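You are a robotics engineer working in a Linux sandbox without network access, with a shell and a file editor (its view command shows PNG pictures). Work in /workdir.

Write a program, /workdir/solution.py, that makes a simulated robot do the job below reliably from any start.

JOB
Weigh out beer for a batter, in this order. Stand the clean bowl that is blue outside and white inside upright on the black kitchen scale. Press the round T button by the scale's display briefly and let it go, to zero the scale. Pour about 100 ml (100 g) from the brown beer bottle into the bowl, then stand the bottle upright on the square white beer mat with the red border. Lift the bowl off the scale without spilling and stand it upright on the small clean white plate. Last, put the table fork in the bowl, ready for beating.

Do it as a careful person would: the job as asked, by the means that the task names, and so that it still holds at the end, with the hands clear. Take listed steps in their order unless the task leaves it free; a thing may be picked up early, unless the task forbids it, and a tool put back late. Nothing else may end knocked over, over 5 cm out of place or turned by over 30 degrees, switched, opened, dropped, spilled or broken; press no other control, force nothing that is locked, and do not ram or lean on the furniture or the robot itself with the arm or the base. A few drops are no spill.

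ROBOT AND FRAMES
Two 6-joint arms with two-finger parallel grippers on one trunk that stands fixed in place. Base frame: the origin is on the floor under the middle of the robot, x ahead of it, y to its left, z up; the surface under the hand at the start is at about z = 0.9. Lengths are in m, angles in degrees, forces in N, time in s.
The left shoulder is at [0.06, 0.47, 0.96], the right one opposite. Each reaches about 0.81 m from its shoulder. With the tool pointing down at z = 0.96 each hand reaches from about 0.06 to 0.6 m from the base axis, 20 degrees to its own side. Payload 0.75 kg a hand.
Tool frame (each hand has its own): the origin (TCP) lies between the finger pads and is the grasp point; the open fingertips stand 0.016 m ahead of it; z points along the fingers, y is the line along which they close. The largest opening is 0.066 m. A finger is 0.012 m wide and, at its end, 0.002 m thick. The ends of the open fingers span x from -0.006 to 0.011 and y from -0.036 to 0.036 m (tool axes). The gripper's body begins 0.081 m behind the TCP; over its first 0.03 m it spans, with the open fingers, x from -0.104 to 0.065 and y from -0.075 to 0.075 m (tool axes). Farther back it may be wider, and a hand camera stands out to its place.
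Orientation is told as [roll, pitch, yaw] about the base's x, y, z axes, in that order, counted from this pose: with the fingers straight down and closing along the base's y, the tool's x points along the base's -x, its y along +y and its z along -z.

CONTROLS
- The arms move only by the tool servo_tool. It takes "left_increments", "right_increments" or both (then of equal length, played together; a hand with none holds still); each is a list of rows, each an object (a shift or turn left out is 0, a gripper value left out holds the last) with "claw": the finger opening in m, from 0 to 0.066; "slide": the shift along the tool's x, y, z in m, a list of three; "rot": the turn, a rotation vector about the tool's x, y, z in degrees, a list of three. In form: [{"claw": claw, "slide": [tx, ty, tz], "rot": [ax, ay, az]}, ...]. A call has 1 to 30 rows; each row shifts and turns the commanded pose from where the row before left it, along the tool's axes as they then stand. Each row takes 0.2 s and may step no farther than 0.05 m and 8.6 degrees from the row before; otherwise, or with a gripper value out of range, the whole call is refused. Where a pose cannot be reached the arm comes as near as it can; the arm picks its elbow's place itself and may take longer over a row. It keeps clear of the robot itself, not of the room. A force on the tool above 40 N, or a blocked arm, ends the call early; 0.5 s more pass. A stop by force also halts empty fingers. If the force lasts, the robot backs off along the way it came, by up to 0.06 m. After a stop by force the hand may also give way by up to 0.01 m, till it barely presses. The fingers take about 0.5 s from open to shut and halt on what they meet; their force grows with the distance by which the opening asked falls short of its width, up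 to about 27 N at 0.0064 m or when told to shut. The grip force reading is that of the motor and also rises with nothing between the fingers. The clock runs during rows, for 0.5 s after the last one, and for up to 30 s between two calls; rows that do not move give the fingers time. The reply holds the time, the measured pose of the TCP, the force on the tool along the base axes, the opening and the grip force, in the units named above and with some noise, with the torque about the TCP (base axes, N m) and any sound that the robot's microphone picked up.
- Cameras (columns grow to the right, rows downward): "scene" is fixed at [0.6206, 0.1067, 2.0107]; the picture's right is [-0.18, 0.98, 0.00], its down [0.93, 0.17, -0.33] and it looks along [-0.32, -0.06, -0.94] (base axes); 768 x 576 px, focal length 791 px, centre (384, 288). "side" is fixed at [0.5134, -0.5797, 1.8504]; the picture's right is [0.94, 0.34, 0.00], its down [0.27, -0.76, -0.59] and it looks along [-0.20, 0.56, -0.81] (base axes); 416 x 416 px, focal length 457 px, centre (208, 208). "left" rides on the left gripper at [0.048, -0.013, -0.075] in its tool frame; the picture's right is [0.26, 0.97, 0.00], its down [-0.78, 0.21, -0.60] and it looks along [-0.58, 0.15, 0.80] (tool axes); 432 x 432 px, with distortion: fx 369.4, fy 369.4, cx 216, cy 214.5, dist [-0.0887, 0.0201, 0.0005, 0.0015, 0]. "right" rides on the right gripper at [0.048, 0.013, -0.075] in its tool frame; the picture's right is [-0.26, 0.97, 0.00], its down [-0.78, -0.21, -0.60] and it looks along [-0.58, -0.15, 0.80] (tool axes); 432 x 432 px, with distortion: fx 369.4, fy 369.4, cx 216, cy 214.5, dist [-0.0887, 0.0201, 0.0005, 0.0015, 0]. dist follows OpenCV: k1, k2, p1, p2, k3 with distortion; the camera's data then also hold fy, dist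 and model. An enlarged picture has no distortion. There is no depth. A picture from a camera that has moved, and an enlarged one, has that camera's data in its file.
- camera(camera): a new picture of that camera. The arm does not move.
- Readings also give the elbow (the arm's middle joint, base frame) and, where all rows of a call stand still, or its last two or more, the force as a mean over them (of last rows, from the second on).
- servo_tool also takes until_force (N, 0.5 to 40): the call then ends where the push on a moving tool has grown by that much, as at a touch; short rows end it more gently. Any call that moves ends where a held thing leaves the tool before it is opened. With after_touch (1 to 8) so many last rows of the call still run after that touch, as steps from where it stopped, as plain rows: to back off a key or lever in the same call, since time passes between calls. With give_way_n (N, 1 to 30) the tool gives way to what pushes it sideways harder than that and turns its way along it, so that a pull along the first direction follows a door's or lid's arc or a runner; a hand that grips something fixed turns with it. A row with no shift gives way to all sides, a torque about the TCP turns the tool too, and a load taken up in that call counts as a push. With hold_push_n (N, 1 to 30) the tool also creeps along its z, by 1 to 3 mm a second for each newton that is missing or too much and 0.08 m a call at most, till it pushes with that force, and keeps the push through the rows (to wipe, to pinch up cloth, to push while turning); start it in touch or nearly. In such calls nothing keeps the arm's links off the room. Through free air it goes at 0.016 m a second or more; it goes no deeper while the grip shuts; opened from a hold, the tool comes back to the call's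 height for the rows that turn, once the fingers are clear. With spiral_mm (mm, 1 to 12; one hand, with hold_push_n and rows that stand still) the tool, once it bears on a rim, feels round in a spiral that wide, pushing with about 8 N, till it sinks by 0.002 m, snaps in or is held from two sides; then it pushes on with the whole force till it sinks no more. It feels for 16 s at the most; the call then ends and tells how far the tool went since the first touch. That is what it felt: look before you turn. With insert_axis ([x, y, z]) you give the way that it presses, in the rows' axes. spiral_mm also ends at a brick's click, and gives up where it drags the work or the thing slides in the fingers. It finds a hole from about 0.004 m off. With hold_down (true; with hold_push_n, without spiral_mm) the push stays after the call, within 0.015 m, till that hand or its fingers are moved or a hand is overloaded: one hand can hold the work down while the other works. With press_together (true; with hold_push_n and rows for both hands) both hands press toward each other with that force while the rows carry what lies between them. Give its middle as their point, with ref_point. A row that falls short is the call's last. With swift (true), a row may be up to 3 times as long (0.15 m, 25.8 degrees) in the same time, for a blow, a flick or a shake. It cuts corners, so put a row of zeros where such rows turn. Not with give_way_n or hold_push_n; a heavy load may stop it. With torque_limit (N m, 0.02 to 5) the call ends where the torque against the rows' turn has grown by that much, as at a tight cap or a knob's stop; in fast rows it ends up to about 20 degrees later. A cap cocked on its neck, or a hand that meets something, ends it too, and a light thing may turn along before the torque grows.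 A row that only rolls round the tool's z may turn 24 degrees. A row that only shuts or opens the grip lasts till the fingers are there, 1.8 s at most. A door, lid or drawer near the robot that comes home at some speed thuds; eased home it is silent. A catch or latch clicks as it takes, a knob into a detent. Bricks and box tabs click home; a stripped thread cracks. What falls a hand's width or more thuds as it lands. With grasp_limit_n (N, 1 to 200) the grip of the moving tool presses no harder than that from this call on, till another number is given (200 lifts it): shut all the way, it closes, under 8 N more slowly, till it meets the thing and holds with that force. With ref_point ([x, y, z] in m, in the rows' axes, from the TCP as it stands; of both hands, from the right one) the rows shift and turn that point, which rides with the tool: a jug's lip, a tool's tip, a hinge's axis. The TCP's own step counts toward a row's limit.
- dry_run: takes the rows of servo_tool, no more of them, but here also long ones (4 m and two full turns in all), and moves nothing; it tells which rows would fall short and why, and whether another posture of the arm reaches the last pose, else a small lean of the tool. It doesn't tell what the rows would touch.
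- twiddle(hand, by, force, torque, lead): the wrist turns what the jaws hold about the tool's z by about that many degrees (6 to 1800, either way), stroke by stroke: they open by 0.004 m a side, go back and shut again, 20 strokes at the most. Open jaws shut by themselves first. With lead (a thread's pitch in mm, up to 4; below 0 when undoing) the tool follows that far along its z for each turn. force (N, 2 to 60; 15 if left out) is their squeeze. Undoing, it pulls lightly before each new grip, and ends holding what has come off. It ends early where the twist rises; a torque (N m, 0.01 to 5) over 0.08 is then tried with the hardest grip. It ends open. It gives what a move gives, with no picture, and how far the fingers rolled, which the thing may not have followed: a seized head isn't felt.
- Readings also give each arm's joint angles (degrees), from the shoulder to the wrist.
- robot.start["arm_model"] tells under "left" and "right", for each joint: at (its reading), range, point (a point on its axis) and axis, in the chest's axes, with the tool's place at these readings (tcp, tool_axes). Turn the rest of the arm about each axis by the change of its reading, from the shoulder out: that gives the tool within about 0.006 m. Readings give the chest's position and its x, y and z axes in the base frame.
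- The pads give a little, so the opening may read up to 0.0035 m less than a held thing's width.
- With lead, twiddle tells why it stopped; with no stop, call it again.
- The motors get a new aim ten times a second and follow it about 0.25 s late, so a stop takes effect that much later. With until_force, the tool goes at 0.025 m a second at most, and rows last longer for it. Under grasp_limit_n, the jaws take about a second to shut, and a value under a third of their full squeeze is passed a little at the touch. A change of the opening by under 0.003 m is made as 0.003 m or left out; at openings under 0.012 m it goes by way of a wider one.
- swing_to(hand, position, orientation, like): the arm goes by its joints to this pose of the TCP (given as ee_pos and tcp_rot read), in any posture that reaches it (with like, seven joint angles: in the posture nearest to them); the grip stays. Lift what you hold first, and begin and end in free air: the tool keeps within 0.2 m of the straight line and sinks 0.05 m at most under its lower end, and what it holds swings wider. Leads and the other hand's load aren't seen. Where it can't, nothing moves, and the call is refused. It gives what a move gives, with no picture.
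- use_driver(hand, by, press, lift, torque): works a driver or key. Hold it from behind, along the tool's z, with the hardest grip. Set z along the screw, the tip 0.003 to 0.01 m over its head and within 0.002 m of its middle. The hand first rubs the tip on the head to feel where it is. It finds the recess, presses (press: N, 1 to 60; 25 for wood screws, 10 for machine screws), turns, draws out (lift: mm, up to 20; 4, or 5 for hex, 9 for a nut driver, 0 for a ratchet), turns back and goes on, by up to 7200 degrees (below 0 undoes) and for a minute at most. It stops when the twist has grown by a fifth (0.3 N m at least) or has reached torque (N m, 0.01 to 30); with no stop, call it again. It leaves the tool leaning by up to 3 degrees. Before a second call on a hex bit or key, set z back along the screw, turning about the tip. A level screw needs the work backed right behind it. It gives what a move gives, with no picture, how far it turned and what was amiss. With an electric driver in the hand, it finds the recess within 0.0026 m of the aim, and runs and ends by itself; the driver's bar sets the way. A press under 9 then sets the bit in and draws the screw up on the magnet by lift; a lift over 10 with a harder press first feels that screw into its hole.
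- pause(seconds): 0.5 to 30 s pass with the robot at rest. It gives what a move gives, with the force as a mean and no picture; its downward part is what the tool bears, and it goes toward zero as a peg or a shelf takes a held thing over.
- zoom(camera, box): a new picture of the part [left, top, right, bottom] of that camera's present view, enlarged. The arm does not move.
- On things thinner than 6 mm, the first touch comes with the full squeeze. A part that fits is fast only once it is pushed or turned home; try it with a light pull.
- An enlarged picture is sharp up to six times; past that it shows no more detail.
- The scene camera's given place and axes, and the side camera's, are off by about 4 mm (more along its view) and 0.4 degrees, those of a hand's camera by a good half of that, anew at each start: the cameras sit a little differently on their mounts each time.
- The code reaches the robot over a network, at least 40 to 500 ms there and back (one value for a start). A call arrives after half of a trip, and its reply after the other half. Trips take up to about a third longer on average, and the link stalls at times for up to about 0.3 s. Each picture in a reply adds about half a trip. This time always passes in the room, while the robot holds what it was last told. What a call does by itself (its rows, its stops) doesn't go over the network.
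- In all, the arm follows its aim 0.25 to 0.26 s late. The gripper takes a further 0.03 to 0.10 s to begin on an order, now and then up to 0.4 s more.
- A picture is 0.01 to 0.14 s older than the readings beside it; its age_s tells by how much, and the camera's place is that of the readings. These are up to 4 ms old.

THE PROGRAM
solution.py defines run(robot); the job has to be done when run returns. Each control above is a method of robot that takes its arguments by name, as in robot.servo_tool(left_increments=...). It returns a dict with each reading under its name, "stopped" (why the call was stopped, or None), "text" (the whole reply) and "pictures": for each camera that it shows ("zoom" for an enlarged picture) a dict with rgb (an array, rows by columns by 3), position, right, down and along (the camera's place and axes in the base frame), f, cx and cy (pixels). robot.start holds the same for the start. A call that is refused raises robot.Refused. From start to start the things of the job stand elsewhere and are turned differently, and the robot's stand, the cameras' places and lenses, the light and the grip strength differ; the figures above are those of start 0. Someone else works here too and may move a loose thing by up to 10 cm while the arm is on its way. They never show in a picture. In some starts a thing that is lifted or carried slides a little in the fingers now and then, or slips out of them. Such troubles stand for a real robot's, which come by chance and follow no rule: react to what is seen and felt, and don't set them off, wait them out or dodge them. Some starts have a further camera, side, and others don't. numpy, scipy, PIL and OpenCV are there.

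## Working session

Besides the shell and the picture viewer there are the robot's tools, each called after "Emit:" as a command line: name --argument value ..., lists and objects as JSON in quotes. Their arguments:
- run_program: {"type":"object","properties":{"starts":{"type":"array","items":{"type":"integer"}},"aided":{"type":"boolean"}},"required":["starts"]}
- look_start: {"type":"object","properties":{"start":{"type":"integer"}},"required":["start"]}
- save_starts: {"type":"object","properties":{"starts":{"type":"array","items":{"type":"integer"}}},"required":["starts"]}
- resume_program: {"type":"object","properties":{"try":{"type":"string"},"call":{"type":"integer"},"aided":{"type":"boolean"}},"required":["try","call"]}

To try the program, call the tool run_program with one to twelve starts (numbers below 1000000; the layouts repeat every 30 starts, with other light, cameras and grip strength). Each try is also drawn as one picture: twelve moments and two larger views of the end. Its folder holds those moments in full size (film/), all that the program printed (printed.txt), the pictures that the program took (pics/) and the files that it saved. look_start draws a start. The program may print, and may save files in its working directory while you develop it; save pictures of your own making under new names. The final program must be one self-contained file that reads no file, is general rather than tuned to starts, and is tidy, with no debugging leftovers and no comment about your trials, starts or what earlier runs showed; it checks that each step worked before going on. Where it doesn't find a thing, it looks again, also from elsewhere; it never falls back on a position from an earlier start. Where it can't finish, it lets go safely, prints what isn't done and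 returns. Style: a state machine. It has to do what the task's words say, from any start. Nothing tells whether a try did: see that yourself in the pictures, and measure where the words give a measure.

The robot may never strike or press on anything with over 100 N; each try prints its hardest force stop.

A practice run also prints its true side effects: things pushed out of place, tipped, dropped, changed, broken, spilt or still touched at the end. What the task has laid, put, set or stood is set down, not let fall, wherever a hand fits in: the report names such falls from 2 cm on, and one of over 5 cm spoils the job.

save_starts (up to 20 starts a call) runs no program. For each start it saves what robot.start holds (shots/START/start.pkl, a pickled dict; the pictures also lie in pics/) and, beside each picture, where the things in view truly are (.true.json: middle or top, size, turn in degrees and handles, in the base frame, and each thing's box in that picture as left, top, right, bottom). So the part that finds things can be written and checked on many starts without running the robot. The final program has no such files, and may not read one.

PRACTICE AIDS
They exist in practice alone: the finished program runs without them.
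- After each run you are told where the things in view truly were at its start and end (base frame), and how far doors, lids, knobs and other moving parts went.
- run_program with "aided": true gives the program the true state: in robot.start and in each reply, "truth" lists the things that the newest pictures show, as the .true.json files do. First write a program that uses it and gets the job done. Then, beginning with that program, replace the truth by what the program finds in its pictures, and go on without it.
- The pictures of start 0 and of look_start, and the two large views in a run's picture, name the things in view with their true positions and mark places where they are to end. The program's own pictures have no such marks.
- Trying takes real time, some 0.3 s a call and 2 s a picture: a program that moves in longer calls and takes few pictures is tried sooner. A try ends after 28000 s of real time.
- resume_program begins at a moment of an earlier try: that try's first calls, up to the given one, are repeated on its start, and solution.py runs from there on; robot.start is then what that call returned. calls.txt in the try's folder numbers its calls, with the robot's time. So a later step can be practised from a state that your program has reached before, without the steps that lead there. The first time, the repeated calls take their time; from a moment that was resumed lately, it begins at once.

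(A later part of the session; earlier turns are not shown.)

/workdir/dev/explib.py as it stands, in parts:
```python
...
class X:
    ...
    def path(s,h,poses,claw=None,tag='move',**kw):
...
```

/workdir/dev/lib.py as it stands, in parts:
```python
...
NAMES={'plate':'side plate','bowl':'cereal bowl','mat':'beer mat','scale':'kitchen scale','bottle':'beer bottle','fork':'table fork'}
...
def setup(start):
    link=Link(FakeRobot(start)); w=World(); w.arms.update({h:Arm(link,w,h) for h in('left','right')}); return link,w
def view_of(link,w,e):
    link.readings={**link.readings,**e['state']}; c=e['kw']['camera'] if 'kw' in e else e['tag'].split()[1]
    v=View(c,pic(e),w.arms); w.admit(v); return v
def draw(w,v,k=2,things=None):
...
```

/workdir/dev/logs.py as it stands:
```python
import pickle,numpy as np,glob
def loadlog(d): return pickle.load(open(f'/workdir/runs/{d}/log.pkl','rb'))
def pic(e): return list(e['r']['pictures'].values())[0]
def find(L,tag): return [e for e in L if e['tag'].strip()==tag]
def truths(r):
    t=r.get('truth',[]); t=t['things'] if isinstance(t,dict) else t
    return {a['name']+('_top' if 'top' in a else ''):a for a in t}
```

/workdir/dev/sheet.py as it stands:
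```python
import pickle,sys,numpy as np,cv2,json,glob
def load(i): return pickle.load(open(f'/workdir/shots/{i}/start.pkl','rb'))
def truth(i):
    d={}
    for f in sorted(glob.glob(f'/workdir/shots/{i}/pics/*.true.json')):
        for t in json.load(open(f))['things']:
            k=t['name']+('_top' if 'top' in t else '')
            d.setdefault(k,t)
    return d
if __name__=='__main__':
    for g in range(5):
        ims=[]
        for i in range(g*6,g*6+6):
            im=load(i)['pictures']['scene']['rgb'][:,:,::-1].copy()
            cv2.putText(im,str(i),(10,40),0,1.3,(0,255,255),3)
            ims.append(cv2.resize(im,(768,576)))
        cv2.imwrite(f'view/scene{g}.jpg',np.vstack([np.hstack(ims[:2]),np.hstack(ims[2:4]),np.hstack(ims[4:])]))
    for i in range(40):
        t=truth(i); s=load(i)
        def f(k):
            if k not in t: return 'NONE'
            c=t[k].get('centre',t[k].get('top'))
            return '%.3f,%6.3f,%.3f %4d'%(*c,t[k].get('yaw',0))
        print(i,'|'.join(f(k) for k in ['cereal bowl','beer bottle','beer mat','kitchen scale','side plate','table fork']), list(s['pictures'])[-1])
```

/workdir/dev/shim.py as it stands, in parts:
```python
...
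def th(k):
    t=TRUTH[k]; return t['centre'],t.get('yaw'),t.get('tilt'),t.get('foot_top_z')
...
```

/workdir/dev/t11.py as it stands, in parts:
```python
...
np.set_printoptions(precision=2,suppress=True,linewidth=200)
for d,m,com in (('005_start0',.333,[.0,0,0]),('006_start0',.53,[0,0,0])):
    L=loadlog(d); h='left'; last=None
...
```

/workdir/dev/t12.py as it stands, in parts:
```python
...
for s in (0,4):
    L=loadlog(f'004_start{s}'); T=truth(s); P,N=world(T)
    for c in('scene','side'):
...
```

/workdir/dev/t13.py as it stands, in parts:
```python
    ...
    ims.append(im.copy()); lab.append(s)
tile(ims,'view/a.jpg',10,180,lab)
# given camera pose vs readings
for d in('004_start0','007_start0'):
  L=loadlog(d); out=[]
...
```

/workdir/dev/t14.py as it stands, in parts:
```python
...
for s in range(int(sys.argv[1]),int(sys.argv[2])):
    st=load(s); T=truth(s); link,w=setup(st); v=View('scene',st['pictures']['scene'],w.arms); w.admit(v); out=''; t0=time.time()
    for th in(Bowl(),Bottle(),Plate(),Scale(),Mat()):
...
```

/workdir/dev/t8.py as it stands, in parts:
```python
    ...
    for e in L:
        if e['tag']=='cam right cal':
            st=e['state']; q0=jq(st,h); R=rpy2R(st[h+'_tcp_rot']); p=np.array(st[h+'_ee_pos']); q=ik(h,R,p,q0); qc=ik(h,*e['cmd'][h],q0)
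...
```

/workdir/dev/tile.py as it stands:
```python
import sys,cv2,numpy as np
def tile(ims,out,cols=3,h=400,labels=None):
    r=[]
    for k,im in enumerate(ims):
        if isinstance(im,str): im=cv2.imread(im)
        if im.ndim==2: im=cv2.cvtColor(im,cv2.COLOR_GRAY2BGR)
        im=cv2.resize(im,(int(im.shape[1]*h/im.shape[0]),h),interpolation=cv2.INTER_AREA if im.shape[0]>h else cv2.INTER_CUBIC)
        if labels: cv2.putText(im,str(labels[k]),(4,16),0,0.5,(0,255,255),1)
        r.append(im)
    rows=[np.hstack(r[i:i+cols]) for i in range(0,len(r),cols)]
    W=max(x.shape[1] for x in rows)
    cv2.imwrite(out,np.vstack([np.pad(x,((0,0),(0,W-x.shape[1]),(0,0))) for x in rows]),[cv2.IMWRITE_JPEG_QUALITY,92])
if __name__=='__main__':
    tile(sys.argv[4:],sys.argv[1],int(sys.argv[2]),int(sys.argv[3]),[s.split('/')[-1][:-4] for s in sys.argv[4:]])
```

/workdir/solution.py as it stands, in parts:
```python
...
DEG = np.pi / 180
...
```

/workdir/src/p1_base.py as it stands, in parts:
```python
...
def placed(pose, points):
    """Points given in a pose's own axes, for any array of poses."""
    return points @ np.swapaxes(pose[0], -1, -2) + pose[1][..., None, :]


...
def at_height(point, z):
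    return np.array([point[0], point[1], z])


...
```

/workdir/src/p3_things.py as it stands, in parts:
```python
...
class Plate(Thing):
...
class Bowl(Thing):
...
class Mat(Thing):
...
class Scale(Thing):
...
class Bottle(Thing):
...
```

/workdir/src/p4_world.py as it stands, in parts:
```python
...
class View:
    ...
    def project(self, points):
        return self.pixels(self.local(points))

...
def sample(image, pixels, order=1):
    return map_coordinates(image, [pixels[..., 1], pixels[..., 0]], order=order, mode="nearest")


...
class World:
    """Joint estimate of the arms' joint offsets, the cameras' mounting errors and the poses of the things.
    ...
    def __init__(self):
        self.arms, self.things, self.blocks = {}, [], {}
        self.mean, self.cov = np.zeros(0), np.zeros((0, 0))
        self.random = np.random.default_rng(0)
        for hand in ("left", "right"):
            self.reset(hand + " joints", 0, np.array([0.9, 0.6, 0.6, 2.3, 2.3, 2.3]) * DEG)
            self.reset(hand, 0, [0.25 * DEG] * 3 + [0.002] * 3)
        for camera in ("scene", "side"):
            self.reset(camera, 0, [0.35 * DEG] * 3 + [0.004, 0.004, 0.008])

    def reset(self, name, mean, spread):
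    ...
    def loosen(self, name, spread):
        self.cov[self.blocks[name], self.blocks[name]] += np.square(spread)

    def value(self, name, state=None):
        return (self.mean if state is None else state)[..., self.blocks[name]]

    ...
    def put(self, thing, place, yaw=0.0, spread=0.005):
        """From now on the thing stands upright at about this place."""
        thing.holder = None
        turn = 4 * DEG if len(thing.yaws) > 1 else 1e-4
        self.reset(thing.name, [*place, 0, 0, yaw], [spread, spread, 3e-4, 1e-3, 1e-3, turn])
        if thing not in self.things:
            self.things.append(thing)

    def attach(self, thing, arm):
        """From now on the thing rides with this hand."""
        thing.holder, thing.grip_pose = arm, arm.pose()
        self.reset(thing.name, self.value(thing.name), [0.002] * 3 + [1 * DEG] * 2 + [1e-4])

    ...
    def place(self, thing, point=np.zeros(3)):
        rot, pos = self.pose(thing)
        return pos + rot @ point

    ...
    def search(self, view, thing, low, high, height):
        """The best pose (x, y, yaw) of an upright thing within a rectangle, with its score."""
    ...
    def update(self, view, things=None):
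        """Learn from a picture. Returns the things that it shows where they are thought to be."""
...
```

```bash
cd /workdir && ls src && wc -l src/*.py && sed -n 1,200p src/p3_things.py | tail -110
```

```text
p1_base.py
p2_arm.py
p3_things.py
p4_world.py
  185 src/p1_base.py
  161 src/p2_arm.py
  139 src/p3_things.py
  275 src/p4_world.py
  760 total
        self.holder = None
        self.grip_pose = None

    def edges(self, eye):
        """Edges seen from an eye that is given in the thing's own axes."""
        raise NotImplementedError

    def contrasts(self):
        """Pairs of a bright and a dark point by which the thing is searched for."""
        points, _, bright = np.moveaxis(self.edges(UP), 1, 0)
        return np.stack([points + 0.003 * bright, points - 0.003 * bright], 1)

    def tints(self, red, green, blue):
        """How well each pixel's colour suits the bright and the dark points of those pairs."""
        return np.ones_like(red), np.ones_like(red)

    def candidates(self, places, eye):
        """The poses (x, y, yaw) to try at these places."""
        return np.c_[np.repeat(places, len(self.yaws), 0), np.tile(self.yaws, len(places))]


class Plate(Thing):
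    name, radius, height, floor = "plate", 0.1, 0.0205, 0.006

    def edges(self, eye):
        return ring(self.radius, self.height, 72)


class Bowl(Thing):
    name, radius, height, is_tall = "bowl", 0.074, 0.0685, True
    profile = np.array([(0.0, 0.034), (0.015, 0.048), (0.04, 0.066), (0.0685, 0.076)])

    def edges(self, eye):
        return ring(self.radius, self.height, 72)


class Mat(Thing):
    name, radius, height, channel, full_contrast = "mat", 0.06, 0.002, GREEN, 0.15
    yaws = np.arange(0, 90, 7.5) * DEG

    def edges(self, eye):
        return np.vstack([frame(self.height * UP, (half, half), 7, 0.72, inward)
                          for half, inward in ((0.047, 1), (0.0415, -1), (0.0362, 1))])

    def contrasts(self):
        return np.stack([frame(self.height * UP, (half, half), 7, 0.75)[:, 0] for half in (0.031, 0.039)], 1)

    def tints(self, red, green, blue):
        return np.ones_like(red), np.interp(red / np.maximum(green, blue), (1.08, 1.25), (0, 1))


class Scale(Thing):
    name, radius, height, channel, full_contrast = "scale", 0.125, 0.018, GREEN, 0.45
    yaws = np.arange(-48, 49, 8) * DEG
    display, display_half = np.array([-0.086, 0.0, 0.0185]), np.array([0.012, 0.03])
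    button, pan = np.array([-0.086, -0.055, 0.021]), np.array([0.018, 0.0, 0.018])

    def edges(self, eye):
        return frame(self.display, self.display_half, 12, 0.85)

    def contrasts(self):
        lit = frame(self.display, self.display_half - 0.003, 6, 0.8)[:, 0]
        return np.vstack([np.stack([lit, frame(self.display, self.display_half + gap, 6, 0.8)[:, 0]], 1)
                          for gap in (0.0035, 0.009)])

    def tints(self, red, green, blue):
        return np.interp(green, (0.35, 0.55), (0, 1)) * np.interp(green / red, (0.95, 0.99), (0, 1)), np.ones_like(red)


class Bottle(Thing):
    name, radius, height, is_tall = "bottle", 0.0295, 0.207, True
    channel, full_contrast, least_share, least_score = BLUE, 0.5, 0.4, 0.6
    profile = np.array([(0.0, 0.0295), (0.108, 0.0295), (0.118, 0.0283), (0.128, 0.0245), (0.138, 0.02),
                        (0.155, 0.0176), (0.183, 0.014), (0.207, 0.013)])
    collar = (0.155, 0.183)

    def radius_at(self, height):
        return np.interp(height, *self.profile.T)

    def edges(self, eye):
        facing, rise = bearing(eye), np.arctan2(eye[2] - 0.12, norm(eye[:2]))
        parts = [ring(self.radius_at(self.collar[0]), self.collar[0], 14, facing - 1.1, facing + 1.1)]
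        parts[0][:, 2] = UP + 0.5 * parts[0][:, 2]
        if rise < 60 * DEG:
            parts.append(ring(self.radius_at(self.collar[1]), self.collar[1], 8, facing - 0.9, facing + 0.9))
            parts[1][:, 2] = -UP
        if rise < 35 * DEG:
            heights = np.r_[np.linspace(0.03, 0.152, 28), np.linspace(0.186, 0.2, 3)]
            radii = self.radius_at(heights)
            slopes = (self.radius_at(heights + 0.002) - self.radius_at(heights - 0.002)) / 0.004
            grazing = (radii + slopes * (eye[2] - heights)) / norm(eye[:2])
            for side in (-1, 1):
                out = heading(facing + side * np.arccos(np.clip(grazing, -1, 1)))
                outline = np.stack([radii[:, None] * out + heights[:, None] * UP, UP + slopes[:, None] * out, out], 1)
                parts.append(outline[np.abs(grazing) < 0.8])
        return np.vstack(parts)

    def contrasts(self):
        label = ring(0.0163, 0.166, 9, -1.5, 1.5)[:, 0]
        glass = (ring(radius, height, 9, -1.5, 1.5)[:, 0] for radius, height in (
            (0.022, 0.133), (0.0275, 0.12), (0.005, 0.202)))
        return np.vstack([np.stack([label, dark], 1) for dark in glass])

    def tints(self, red, green, blue):
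        return np.interp(green / red, (0.98, 1.06), (0, 1)), np.interp(red / green, (0.95, 1.1), (0.3, 1))

    def candidates(self, places, eye):
        return np.c_[places, bearing(eye[:2] - places)]
```

```bash
cd /workdir && cat > dev/t16.py <<'E'
from lib import *
def survey(s,L):
    st=load(s); T=truth(s); link,w=setup(st); v=view_of(link,w,find(L,'cam scene clear')[0]); th={}
    for t in(Bowl(),Bottle(),Plate(),Scale(),Mat()):
        p,sc=w.search(v,t,(.2,-.55),(.72,.6),.9); w.put(t,at_height(p,.9),p[2],.012); th[t.name]=t
    w.update(v); return link,w,th,T
def errs(w,T): return ' '.join(f"{t.name[:3]} {((w.place(t)[:2]-T[NAMES[t.name]]['centre'][:2])*1e3).round(1)}" for t in w.things)
if __name__=='__main__':
  ims=[]
  for s in (0,1,4):
    L=loadlog(f'004_start{s}'); link,w,th,T=survey(s,L); print(s,errs(w,T))
    R=find(L,'cam right cal'); Lf=find(L,'cam left cal')
    for k in range(24):
        for h,e in(('right',R[k]),('left',Lf[(k*7)%24])):
            v=view_of(link,w,e); seen=w.update(v)
            if s==0 and k<3: ims.append(draw(w,v,1))
            if k in(0,1,2,3,5,23) or not seen: print(k,h,[t.name[:3] for t in seen],(w.value(h+' joints')/DEG).round(2),(w.value(h)[3:]*1e3).round(1),(np.sqrt(np.diag(w.cov))[w.blocks[h][3:]]*1e3).round(1))
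        if k in(2,23): print('   ',errs(w,T))
    if s==0:
        L7=loadlog('007_start0'); w.put(th['bowl'],[.427,-.04,.918],0,.003); w.loosen('bottle',[.004,.004,0,0,0,0])
        e=find(L7,'camera left pre')[0]; v=view_of(link,w,e); print('search',w.search(v,th['bottle'],(.4,.05),(.64,.28),.9)); print([t.name for t in w.update(v)],errs(w,T)); big=[draw(w,v)]
        e=find(L7,'camera left shut')[0]; v=view_of(link,w,e); w.attach(th['bottle'],w.arms['left']); print([t.name for t in w.update(v)],w.value('bottle')); big.append(draw(w,v))
  tile(ims,'view/a.jpg',3,432); tile(big,'view/b.jpg',2,864)
E
export OMP_NUM_THREADS=1 OPENBLAS_NUM_THREADS=1; time python3 dev/t16.py
```

```text
0 bow [-2.4 -3.3] bot [-2.4 -2.7] pla [-1.2 -4. ] sca [-1.9 -3.7] mat [-2.5 -2.9]
0 right ['bot', 'pla'] [-0.85 -0.66 -0.24  2.76  1.29  1.94] [-0.8 -0.1 -0.9] [1.9 1.8 1.9]
0 left ['bow', 'bot', 'mat'] [-0.12 -0.14  0.12 -1.17 -1.41 -0.53] [ 0.8 -0.9  0.7] [1.8 1.8 1.8]
1 right ['bot', 'pla'] [-1.14 -0.37 -0.06  2.91  0.67  1.86] [-1.4  1.1 -2.3] [1.8 1.6 1.7]
1 left ['bow', 'mat'] [ 0.36 -0.11 -0.19 -1.25 -1.32  0.15] [ 0.4 -0.3 -0.2] [1.7 1.6 1.7]
2 right ['pla', 'sca'] [-1.34 -0.36 -0.02  2.81  0.57  1.9 ] [-0.9  1.1 -2.7] [1.5 1.4 1.5]
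2 left ['bow', 'pla', 'sca'] [-0.02 -0.03 -0.14 -1.03 -1.61 -0.06] [-0.8  0.8  0.6] [1.5 1.2 1.4]
    bow [ 4.5 -2. ] bot [ 4.4 -3.1] pla [ 2.8 -2.8] sca [ 3.5 -2.8] mat [ 5.6 -1.8]
3 right ['pla', 'sca'] [-1.47 -0.21 -0.04  2.69  0.42  1.9 ] [-1.7  1.4 -2.6] [1.2 1.3 1.4]
3 left ['bot', 'sca'] [ 0.07 -0.08 -0.03 -1.01 -1.75  0.04] [-0.4  0.7  0.6] [1.3 1.1 1.3]
5 right ['pla', 'sca'] [-1.59 -0.05 -0.18  2.69  0.39  1.85] [-1.5  0.6 -3.1] [1.  1.1 1. ]
5 left ['bow', 'mat'] [ 0.32 -0.06 -0.06 -1.04 -1.9   0.33] [-0.3  0.2 -0.1] [0.9 0.8 0.9]
23 right ['pla', 'sca'] [-1.69 -0.01 -0.18  2.78  0.4   1.87] [-1.5  0.6 -3.7] [0.5 0.6 0.6]
23 left ['sca'] [ 0.15  0.   -0.06 -0.97 -1.86  0.25] [ 0.3  0.2 -0.7] [0.5 0.5 0.5]
    bow [ 5.8 -1.8] bot [ 6.6 -2.6] pla [ 3.3 -3.2] sca [ 4.4 -2.7] mat [ 7.  -1.4]
search (array([0.523 , 0.158 , 2.9103]), np.float64(0.62285738255063))
['bottle'] bow [  91. -246.] bot [ 7.1 -3.3] pla [ 3.4 -3.3] sca [ 4.5 -2.7] mat [ 7.  -1.4]
['bottle'] [ 0.5294  0.1633  0.8993  0.0004  0.0009 -0.5093]
1 bow [-4.5 -0.5] bot [-3.9  1.9] pla [-2.4 -0.7] sca [-3.4 -0.6] mat [-5.  -0.3]
0 right ['bot', 'pla'] [ 0.52  0.05 -0.13 -2.2   0.43  2.09] [ 0.9  0.4 -0.2] [1.9 1.8 1.9]
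0 left ['bow', 'bot', 'mat'] [-0.53  0.06 -0.04 -0.43 -0.64 -3.69] [-0.2 -0.5 -0.6] [1.8 1.8 1.8]
1 right ['bot', 'pla'] [ 0.91  0.39 -0.47 -2.54  0.44  2.69] [ 1.   0.8 -0.1] [1.8 1.6 1.7]
1 left ['bow', 'mat'] [-0.3   0.01 -0.2  -0.5  -0.52 -3.21] [-0.2 -0.1 -0.9] [1.7 1.6 1.7]
2 right ['pla', 'sca'] [ 0.61  0.44 -0.51 -2.43  0.39  2.34] [ 1.5  0.  -1.1] [1.5 1.4 1.5]
2 left ['bow', 'pla', 'sca'] [-0.09  0.24 -0.45 -0.25 -0.42 -2.62] [-0.4  1.4  0.7] [1.4 1.2 1.4]
    bow [ 2.9 -0.5] bot [ 3.3 -0.1] pla [ 1.7 -2.6] sca [ 2.1 -2. ] mat [ 3.4 -0.4]
3 right ['pla', 'sca'] [ 0.32  0.37 -0.42 -2.36  0.33  2.47] [ 3.6  0.5 -1.6] [1.2 1.3 1.3]
3 left ['bow', 'bot', 'sca'] [-0.31  0.18 -0.53 -0.35 -0.3  -2.82] [-0.5  1.2  1.3] [1.3 1.1 1.2]
5 right ['pla', 'sca'] [ 0.39  0.33 -0.31 -2.32  0.24  2.51] [ 3.7  0.6 -1.5] [1.  1.1 1. ]
5 left ['bow', 'mat'] [ 0.01  0.15 -0.45 -0.49 -0.44 -2.44] [-0.6  0.7  0.9] [0.8 0.8 0.9]
23 right ['pla', 'sca'] [ 0.29  0.38 -0.08 -2.22  0.    2.39] [ 3.1  1.2 -2.2] [0.6 0.5 0.6]
23 left ['bow', 'sca'] [-0.06  0.38 -0.69 -0.44 -0.28 -2.45] [-0.7  1.4  1.2] [0.5 0.5 0.5]
    bow [ 3.  -1.6] bot [ 2.6 -2.7] pla [ 0.3 -4.1] sca [ 1.5 -3.4] mat [ 3.9 -1.2]
4 bow [0.8 1.8] bot [1.5 2.1] pla [-0.1  0.7] sca [0.3 1.1] mat [1.5 2.9]
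0 right ['pla'] [-0.1  -0.46 -0.19 -1.18  0.09  1.31] [ 0.  -0.2 -0.7] [1.9 1.8 1.9]
0 left ['bow', 'bot', 'pla', 'mat'] [ 0.12 -0.27  0.01  0.26 -0.08 -0.07] [ 0.4 -0.5 -0. ] [1.9 1.7 1.9]
1 right ['pla'] [ 0.55  0.16 -0.38 -1.68 -0.49  3.77] [-0.6 -1.5 -2.7] [1.6 1.7 1.4]
1 left ['bow', 'mat'] [ 0.11 -0.18 -0.14  0.38  0.07 -0.05] [-0.7 -0.8  0.3] [1.3 1.3 1.6]
2 right ['pla', 'sca'] [ 0.43  0.1  -0.39 -1.56 -0.55  3.77] [ 0.3 -1.8 -3.4] [1.2 1.3 1.2]
2 left ['bow', 'pla', 'sca'] [ 0.04 -0.26 -0.02  0.34  0.03 -0.2 ] [-1.  -0.4  0.3] [1.  1.1 1.1]
    bow [2.2 0.9] bot [2.9 2.1] pla [3.5 0.1] sca [2.8 0.5] mat [1.5 1.3]
3 right ['pla', 'sca'] [ 0.57  0.08 -0.18 -1.57 -0.74  3.73] [-0.  -1.5 -4.2] [1.1 1.2 1. ]
3 left ['bow', 'bot', 'pla', 'sca'] [ 0.08 -0.18 -0.11  0.35  0.12 -0.18] [-1.2 -1.1  0.4] [0.9 1.  1. ]
5 right ['pla', 'sca'] [ 0.57  0.04 -0.16 -1.56 -0.73  3.79] [ 0.2 -1.7 -4.5] [1.  1.1 0.9]
5 left ['bow', 'bot', 'mat'] [ 0.09 -0.19 -0.1   0.33  0.12 -0.16] [-1.1 -1.2  0.4] [0.8 0.9 0.9]
23 right ['pla', 'sca'] [ 0.53  0.09 -0.06 -1.52 -0.82  3.72] [-0.6 -1.8 -5.6] [0.6 0.6 0.5]
23 left ['bow', 'pla', 'sca'] [ 0.08 -0.1  -0.29  0.25  0.23 -0.21] [-1.7 -1.5  0.8] [0.5 0.5 0.5]
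    bow [1.8 0.4] bot [2.6 1.4] pla [ 2.8 -0.6] sca [ 2.2 -0.2] mat [1.1 0.7]
real	0m41.695s
user	0m40.314s
sys	0m0.811s
```

View /workdir/view/a.jpg

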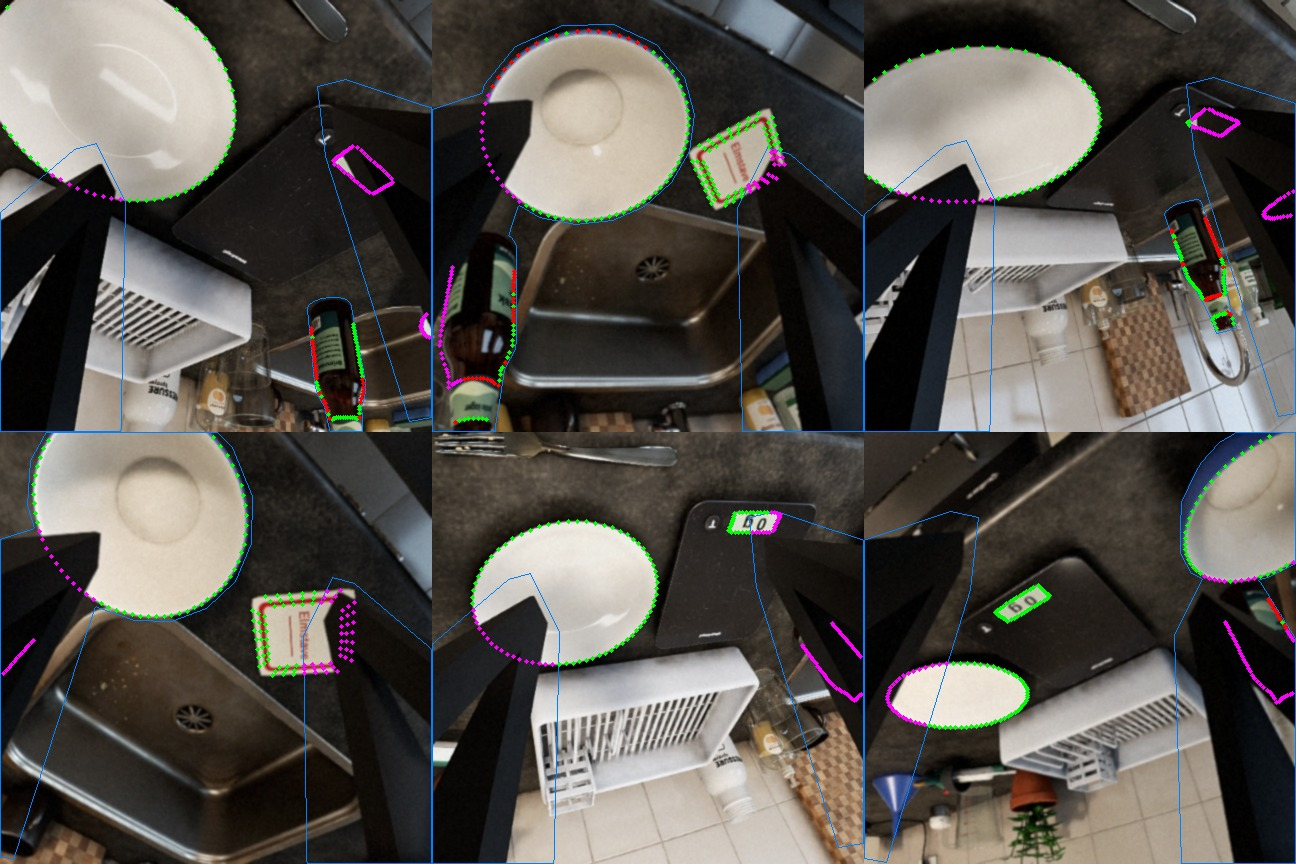

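View /workdir/view/b.jpg

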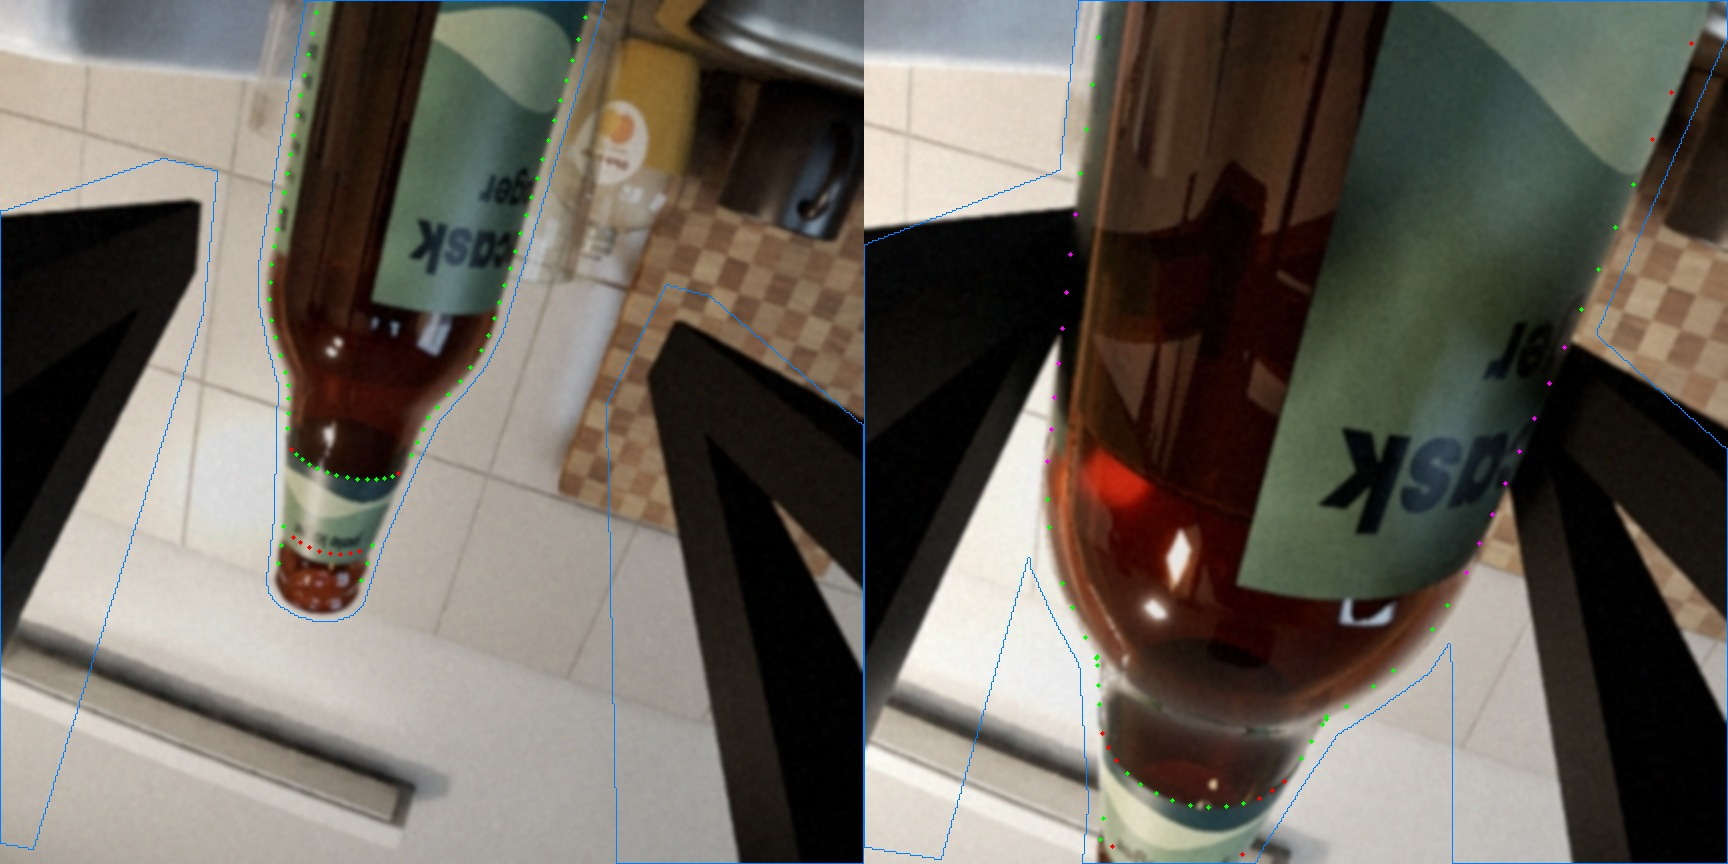

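```bash
cd /workdir && sed -i 's/collar = (0.155, 0.183)/collar = (0.1545, 0.187)/' src/p3_things.py && cat > dev/t17.py <<'E'
from lib import *
old=World.pose
def pose(self,t,view=None,state=None):
    R,p=old(self,t,view,state); k=1+self.value(t.name+' size',state)[...,0]
    return R*np.stack([k,k,np.ones_like(k)],-1)[...,None,:],p
World.pose=pose
for s in map(int,sys.argv[1:]):
    L=loadlog(f'004_start{s}'); st=load(s); T=truth(s); link,w=setup(st); th={}
    for t in(Bowl(),Bottle(),Plate(),Scale(),Mat()):
        a=T[NAMES[t.name]]; w.put(t,at_height(a['centre'],.9),a['yaw']*DEG if t.name=='mat' else 0,.0004); th[t.name]=t
        w.reset(t.name+' size',0,[.01]); w.loosen(t.name,[0,0,.002*(t.name!='mat'),0,0,0])
    E=[e for e in L[5:] if e['r'].get('pictures')]; bias=[]
    for e in E:
        v=view_of(link,w,e); seen=w.update(v); bias.append(w.value('picture')[6])
    print(s,' '.join(f"{t.name} dz {(w.place(t)[2]-.9)*1e3:.1f} size {w.value(t.name+' size')[0]*100:.2f}%" for t in w.things),'bias',np.round([np.mean(bias[:16]),np.mean(bias[16:40]),np.mean(bias[40:])],2))
    for h in('left','right'): print('  ',h,(w.value(h+' joints')/DEG).round(2),(w.value(h)[:3]/DEG).round(2),(w.value(h)[3:]*1e3).round(1))
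E
export OMP_NUM_THREADS=1 OPENBLAS_NUM_THREADS=1; python3 dev/t17.py 0 1 > /tmp/a.txt & python3 dev/t17.py 4; wait; cat /tmp/a.txt
```

```text
4 bowl dz 0.4 size -0.58% bottle dz -0.3 size -1.77% plate dz 0.3 size -0.28% scale dz 0.3 size 0.54% mat dz -0.1 size 0.21% bias [-0.11 -0.19 -0.15]
   left [-0.1  -0.09 -0.26  0.21  0.25 -0.3 ] [-0.18 -0.03  0.  ] [-1.8 -1.2  0.6]
   right [ 0.76 -0.14  0.26 -1.47 -0.9   3.64] [ 0.07 -0.19 -0.06] [-1.2 -1.7 -6. ]
0 bowl dz 0.0 size -0.97% bottle dz 4.1 size -3.79% plate dz -0.3 size -0.46% scale dz -0.0 size 0.05% mat dz 0.0 size -0.06% bias [-0.12 -0.14 -0.34]
   left [-0.16 -0.39  0.48 -1.02 -1.84 -0.31] [-0.18  0.04  0.04] [-0.1 -1.  -1.5]
   right [-1.14  0.01 -0.09  2.83  0.36  2.08] [0.06 0.03 0.08] [-1.5  0.4 -3.2]
1 bowl dz -0.2 size -0.88% bottle dz 4.1 size -2.41% plate dz -1.7 size -0.16% scale dz -0.9 size 0.50% mat dz -0.2 size 0.02% bias [-0.14 -0.21 -0.24]
   left [-0.11  0.11 -0.18 -0.49 -0.37 -2.77] [-0.02  0.13  0.07] [-1.3  0.7  0.8]
   right [ 0.58  0.46 -0.06 -2.12 -0.14  2.35] [ 0.17 -0.09 -0.09] [ 3.3  0.8 -0.9]
```

```bash
cd /workdir && sed -i 's/"bowl", 0.074, 0.0685/"bowl", 0.0734, 0.0685/; s/"plate", 0.1, 0.0205/"plate", 0.0997, 0.0203/' src/p3_things.py && sed -i 's/self.reset(hand, 0, \[0.25 \* DEG\] \* 3 + \[0.002\] \* 3)/self.reset(hand, 0, [0.2 * DEG] * 3 + [0.0017, 0.0017, 0.0033])/' src/p4_world.py && cat > dev/t18.py <<'E'
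from t16 import *
L=loadlog('004_start0'); link,w,th,T=survey(0,L)
for e in find(L,'cam right cal')[:6]: w.update(view_of(link,w,e))
w.put(th['bowl'],[.427,-.04,.918],0,.004); w.things.remove(th['bottle'])
ims=[];lab=[]
u,v=np.meshgrid(np.arange(-.03,.03,.00025)+.000125,np.arange(-.012,.012,.00025)+.000125)
P=th['scale'].display+np.stack([-v,-u,0*u],-1)
for d in('005_start0','007_start0'):
  for e in loadlog(d)[1:]:
    if not e['r'].get('pictures') or 'left' in e['tag']: continue
    if d[2]=='7' and any(k in e['tag'] for k in('t5','t6','t7','t80','t82','t84')): continue
    vw=view_of(link,w,e); seen=w.update(vw)
    if th['scale'] in seen:
        im=sample(vw.rgb[...,1],vw.project(placed(w.pose(th['scale']),P.reshape(-1,3)))).reshape(u.shape); ims.append(im); lab.append(e['tag'])
pickle.dump((ims,lab),open('dev/disp.pkl','wb')); print(lab)
tile([i.astype(np.uint8) for i in ims],'view/a.jpg',5,144)
E
python3 dev/t18.py
```

```text
['cam scene ', 'zoom scene low', 'zoom scene low', 'zoom scene low', 'zoom scene low', 'cam scene ', 'cam right btn', 'zoom scene pressed', 'zoom scene after', 'cam right ', 'camera right 55', 'zoom side 55', 'camera right t86', 'camera right t88', 'camera right t90', 'camera right w0', 'camera right w1', 'camera right w2', 'camera right w3', 'zoom scene end', 'zoom side end', 'camera right back', 'camera scene mat']
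```

View /workdir/view/a.jpg

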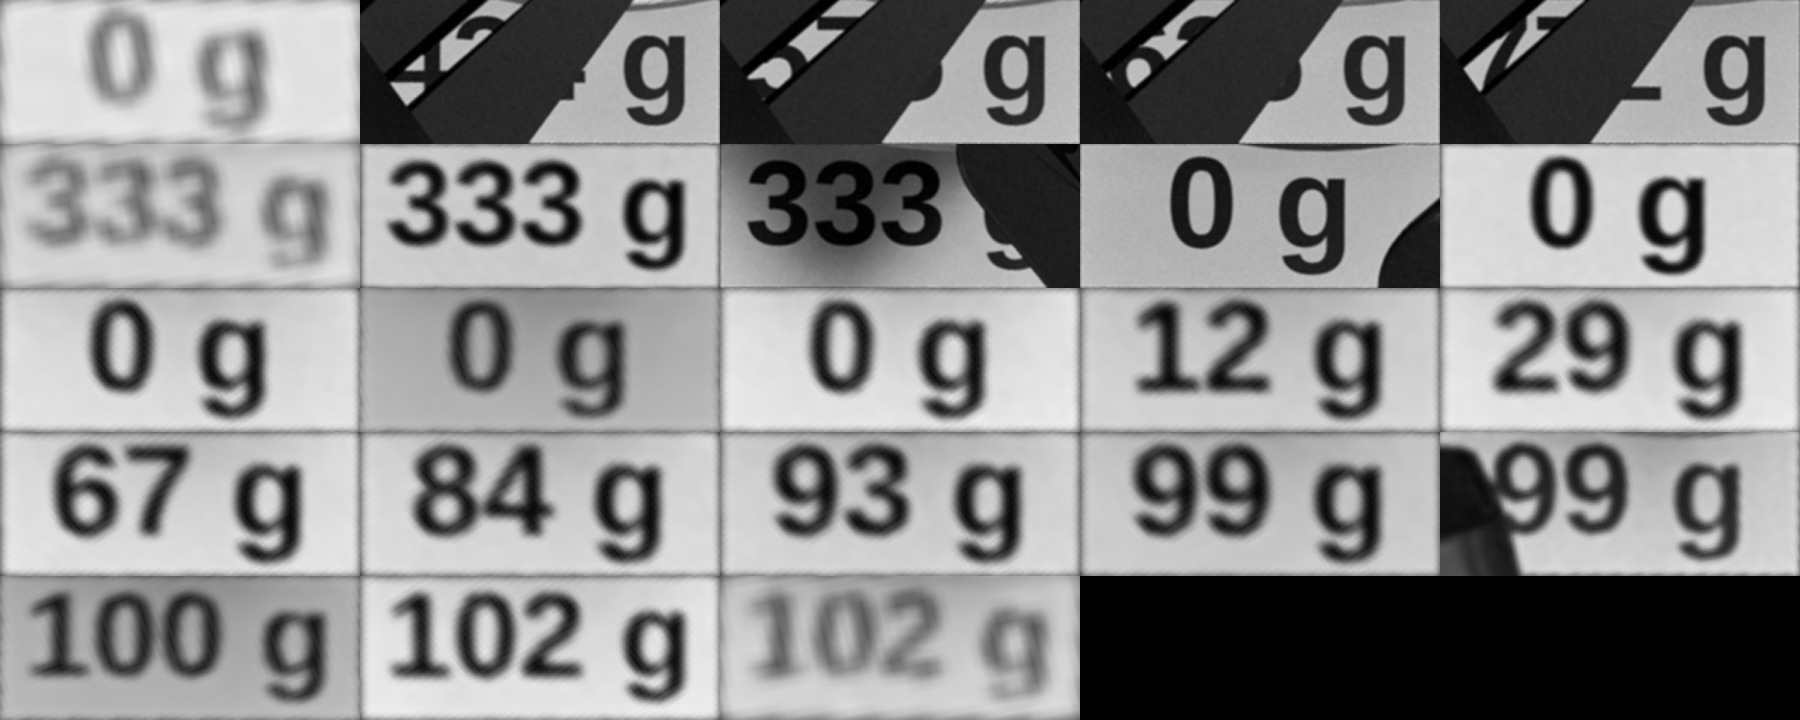

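```bash
cd /workdir && cat > dev/mkglyph.py <<'E'
import pickle,numpy as np,cv2,sys,os
ims,lab=pickle.load(open('dev/disp.pkl','rb'))
data=[(ims[k],t) for k,t in {6:'333',9:'0',10:'0',12:'0',13:'12',14:'29',15:'67',16:'84',17:'93',18:'99',21:'102'}.items()]
if os.path.exists('dev/disp2.pkl'): data+=pickle.load(open('dev/disp2.pkl','rb'))
G={}
for im,t in data:
    n=len(t); W=.556*n+.889; em=min(21,51/W)
    for k,ch in enumerate(t+'g'):
        cu,cv=((k+.5)*.556-W/2,0) if ch!='g' else (W/2-.305,.19)
        u,v=np.meshgrid((np.arange(40)-19.5)*.556/40,(np.arange(56)-27.5)*.556/40)
        c=cv2.remap(im,(((u+cu)*em+30)*4-.5).astype('f'),(((v+cv)*em-2.2+12)*4-.5).astype('f'),1); c=cv2.resize(c,(10,14),interpolation=cv2.INTER_AREA)
        lo,hi=np.percentile(c,[8,92]); G.setdefault(ch,[]).append(np.clip((hi-c)/(hi-lo),0,1))
five=''' .#######.
 +#######.
 +#+      
 +#+      
 ##++++.  
 ########.
 ##+..+##+
       +##
       .##
       .##
.++    +##
.##+..+##+
 +######+ 
  .++++.  '''.split('\n')
rows=[]
for r in range(14):
    rows.append('|'.join(''.join(' .+#'[int(x*3.99)] for x in np.mean(G[ch],0)[r]) if ch in G else five[r] for ch in '0123456789g')+'|')
print('\n'.join(rows))
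E
python3 dev/mkglyph.py
```

```text
  ..+..   |   ...    |  ..++.   |   ....   |    ..+.  | .#######.|   .+..   |..+++++++.|   ....   |  ..+..   | .++++.++.|
 .#####+  |  .###.   | .#####+. | .+####+  |    +###. | +#######.| .+####+  |+########.| .+####+  | .+####+  | +##++###.|
 +##++##. | +####+   |.###+###+ |.###+###+ |   .####. | +#+      | +##++##. |.++++####.|.##+.+##+ |.##++###. |.##+  +##.|
.##.  ##+ |.++###+   |.##. .### |.##.  ##+ |   +####. | +#+      |.##.  .+. |     .##+.|+##.  ##+ |+##. .##+ |+##.  .##.|
.##.  +## | . .##+   | ..   +##.| ..   +#+ |  .#++##. | ##++++.  |+#+       |     +##. |+##   +#+ |+#+   +## |+##    ##.|
+##   .##.|   .##.   |     .##+ |     .##. | .+#.+##. | ########.|+##.+++.  |    .##+  | ##+.+##. |+##   +##.|+##    ##.|
+##   .##.|   .##.   |    .+##. |   .###.  | .#+ .##. | ##+..+##+|+#######. |    +##.  | .#####+  |+##+ .###.|+##   .##.|
+##   .##.|   .##.   |   .###.  |   .###+. |.++. .##. |       +##|+##+.+##+ |   .##.   | +#+++##. | ########.|.##+  +##.|
+##   +## |   .##.   |  .##+.   |     .##+ |+#+..+##+ |       .##|+##   +## |   +##.   |+#+.  +#+.|  +++++## | +##+++##.|
.##   +#+ |   .##.   | .##+     | .    .##.|#########+|       .##|+##   +## |  .##+    |+#+   +##+|      +#+ |  .++..##.|
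.##.  +#+ |   .##+   |.###.     |+##.  +##.|.++++###+.|.++    +##|.##.  +#+ |  .##.    |+#+   +##.| ..   +#+ |      .##.|
 +##++##. | .++###+. |+###+++++ |.###++##+ |     +##. |.##+..+##+| ###++##. |  +##.    |.##+.+##+ |.##+++#+. | +#+  +## |
  +####.  |.+######+.|+#######+ | .#####+. |     .##. | +######+ | .+####.  |  +#+     | +#####+  | .####+.  | .###+##. |
   ....   | ........ | ........ |   ....   |      ..  |  .++++.  |   .+..   |   ..     |   ...    |   ...    |  .+++.   |
```

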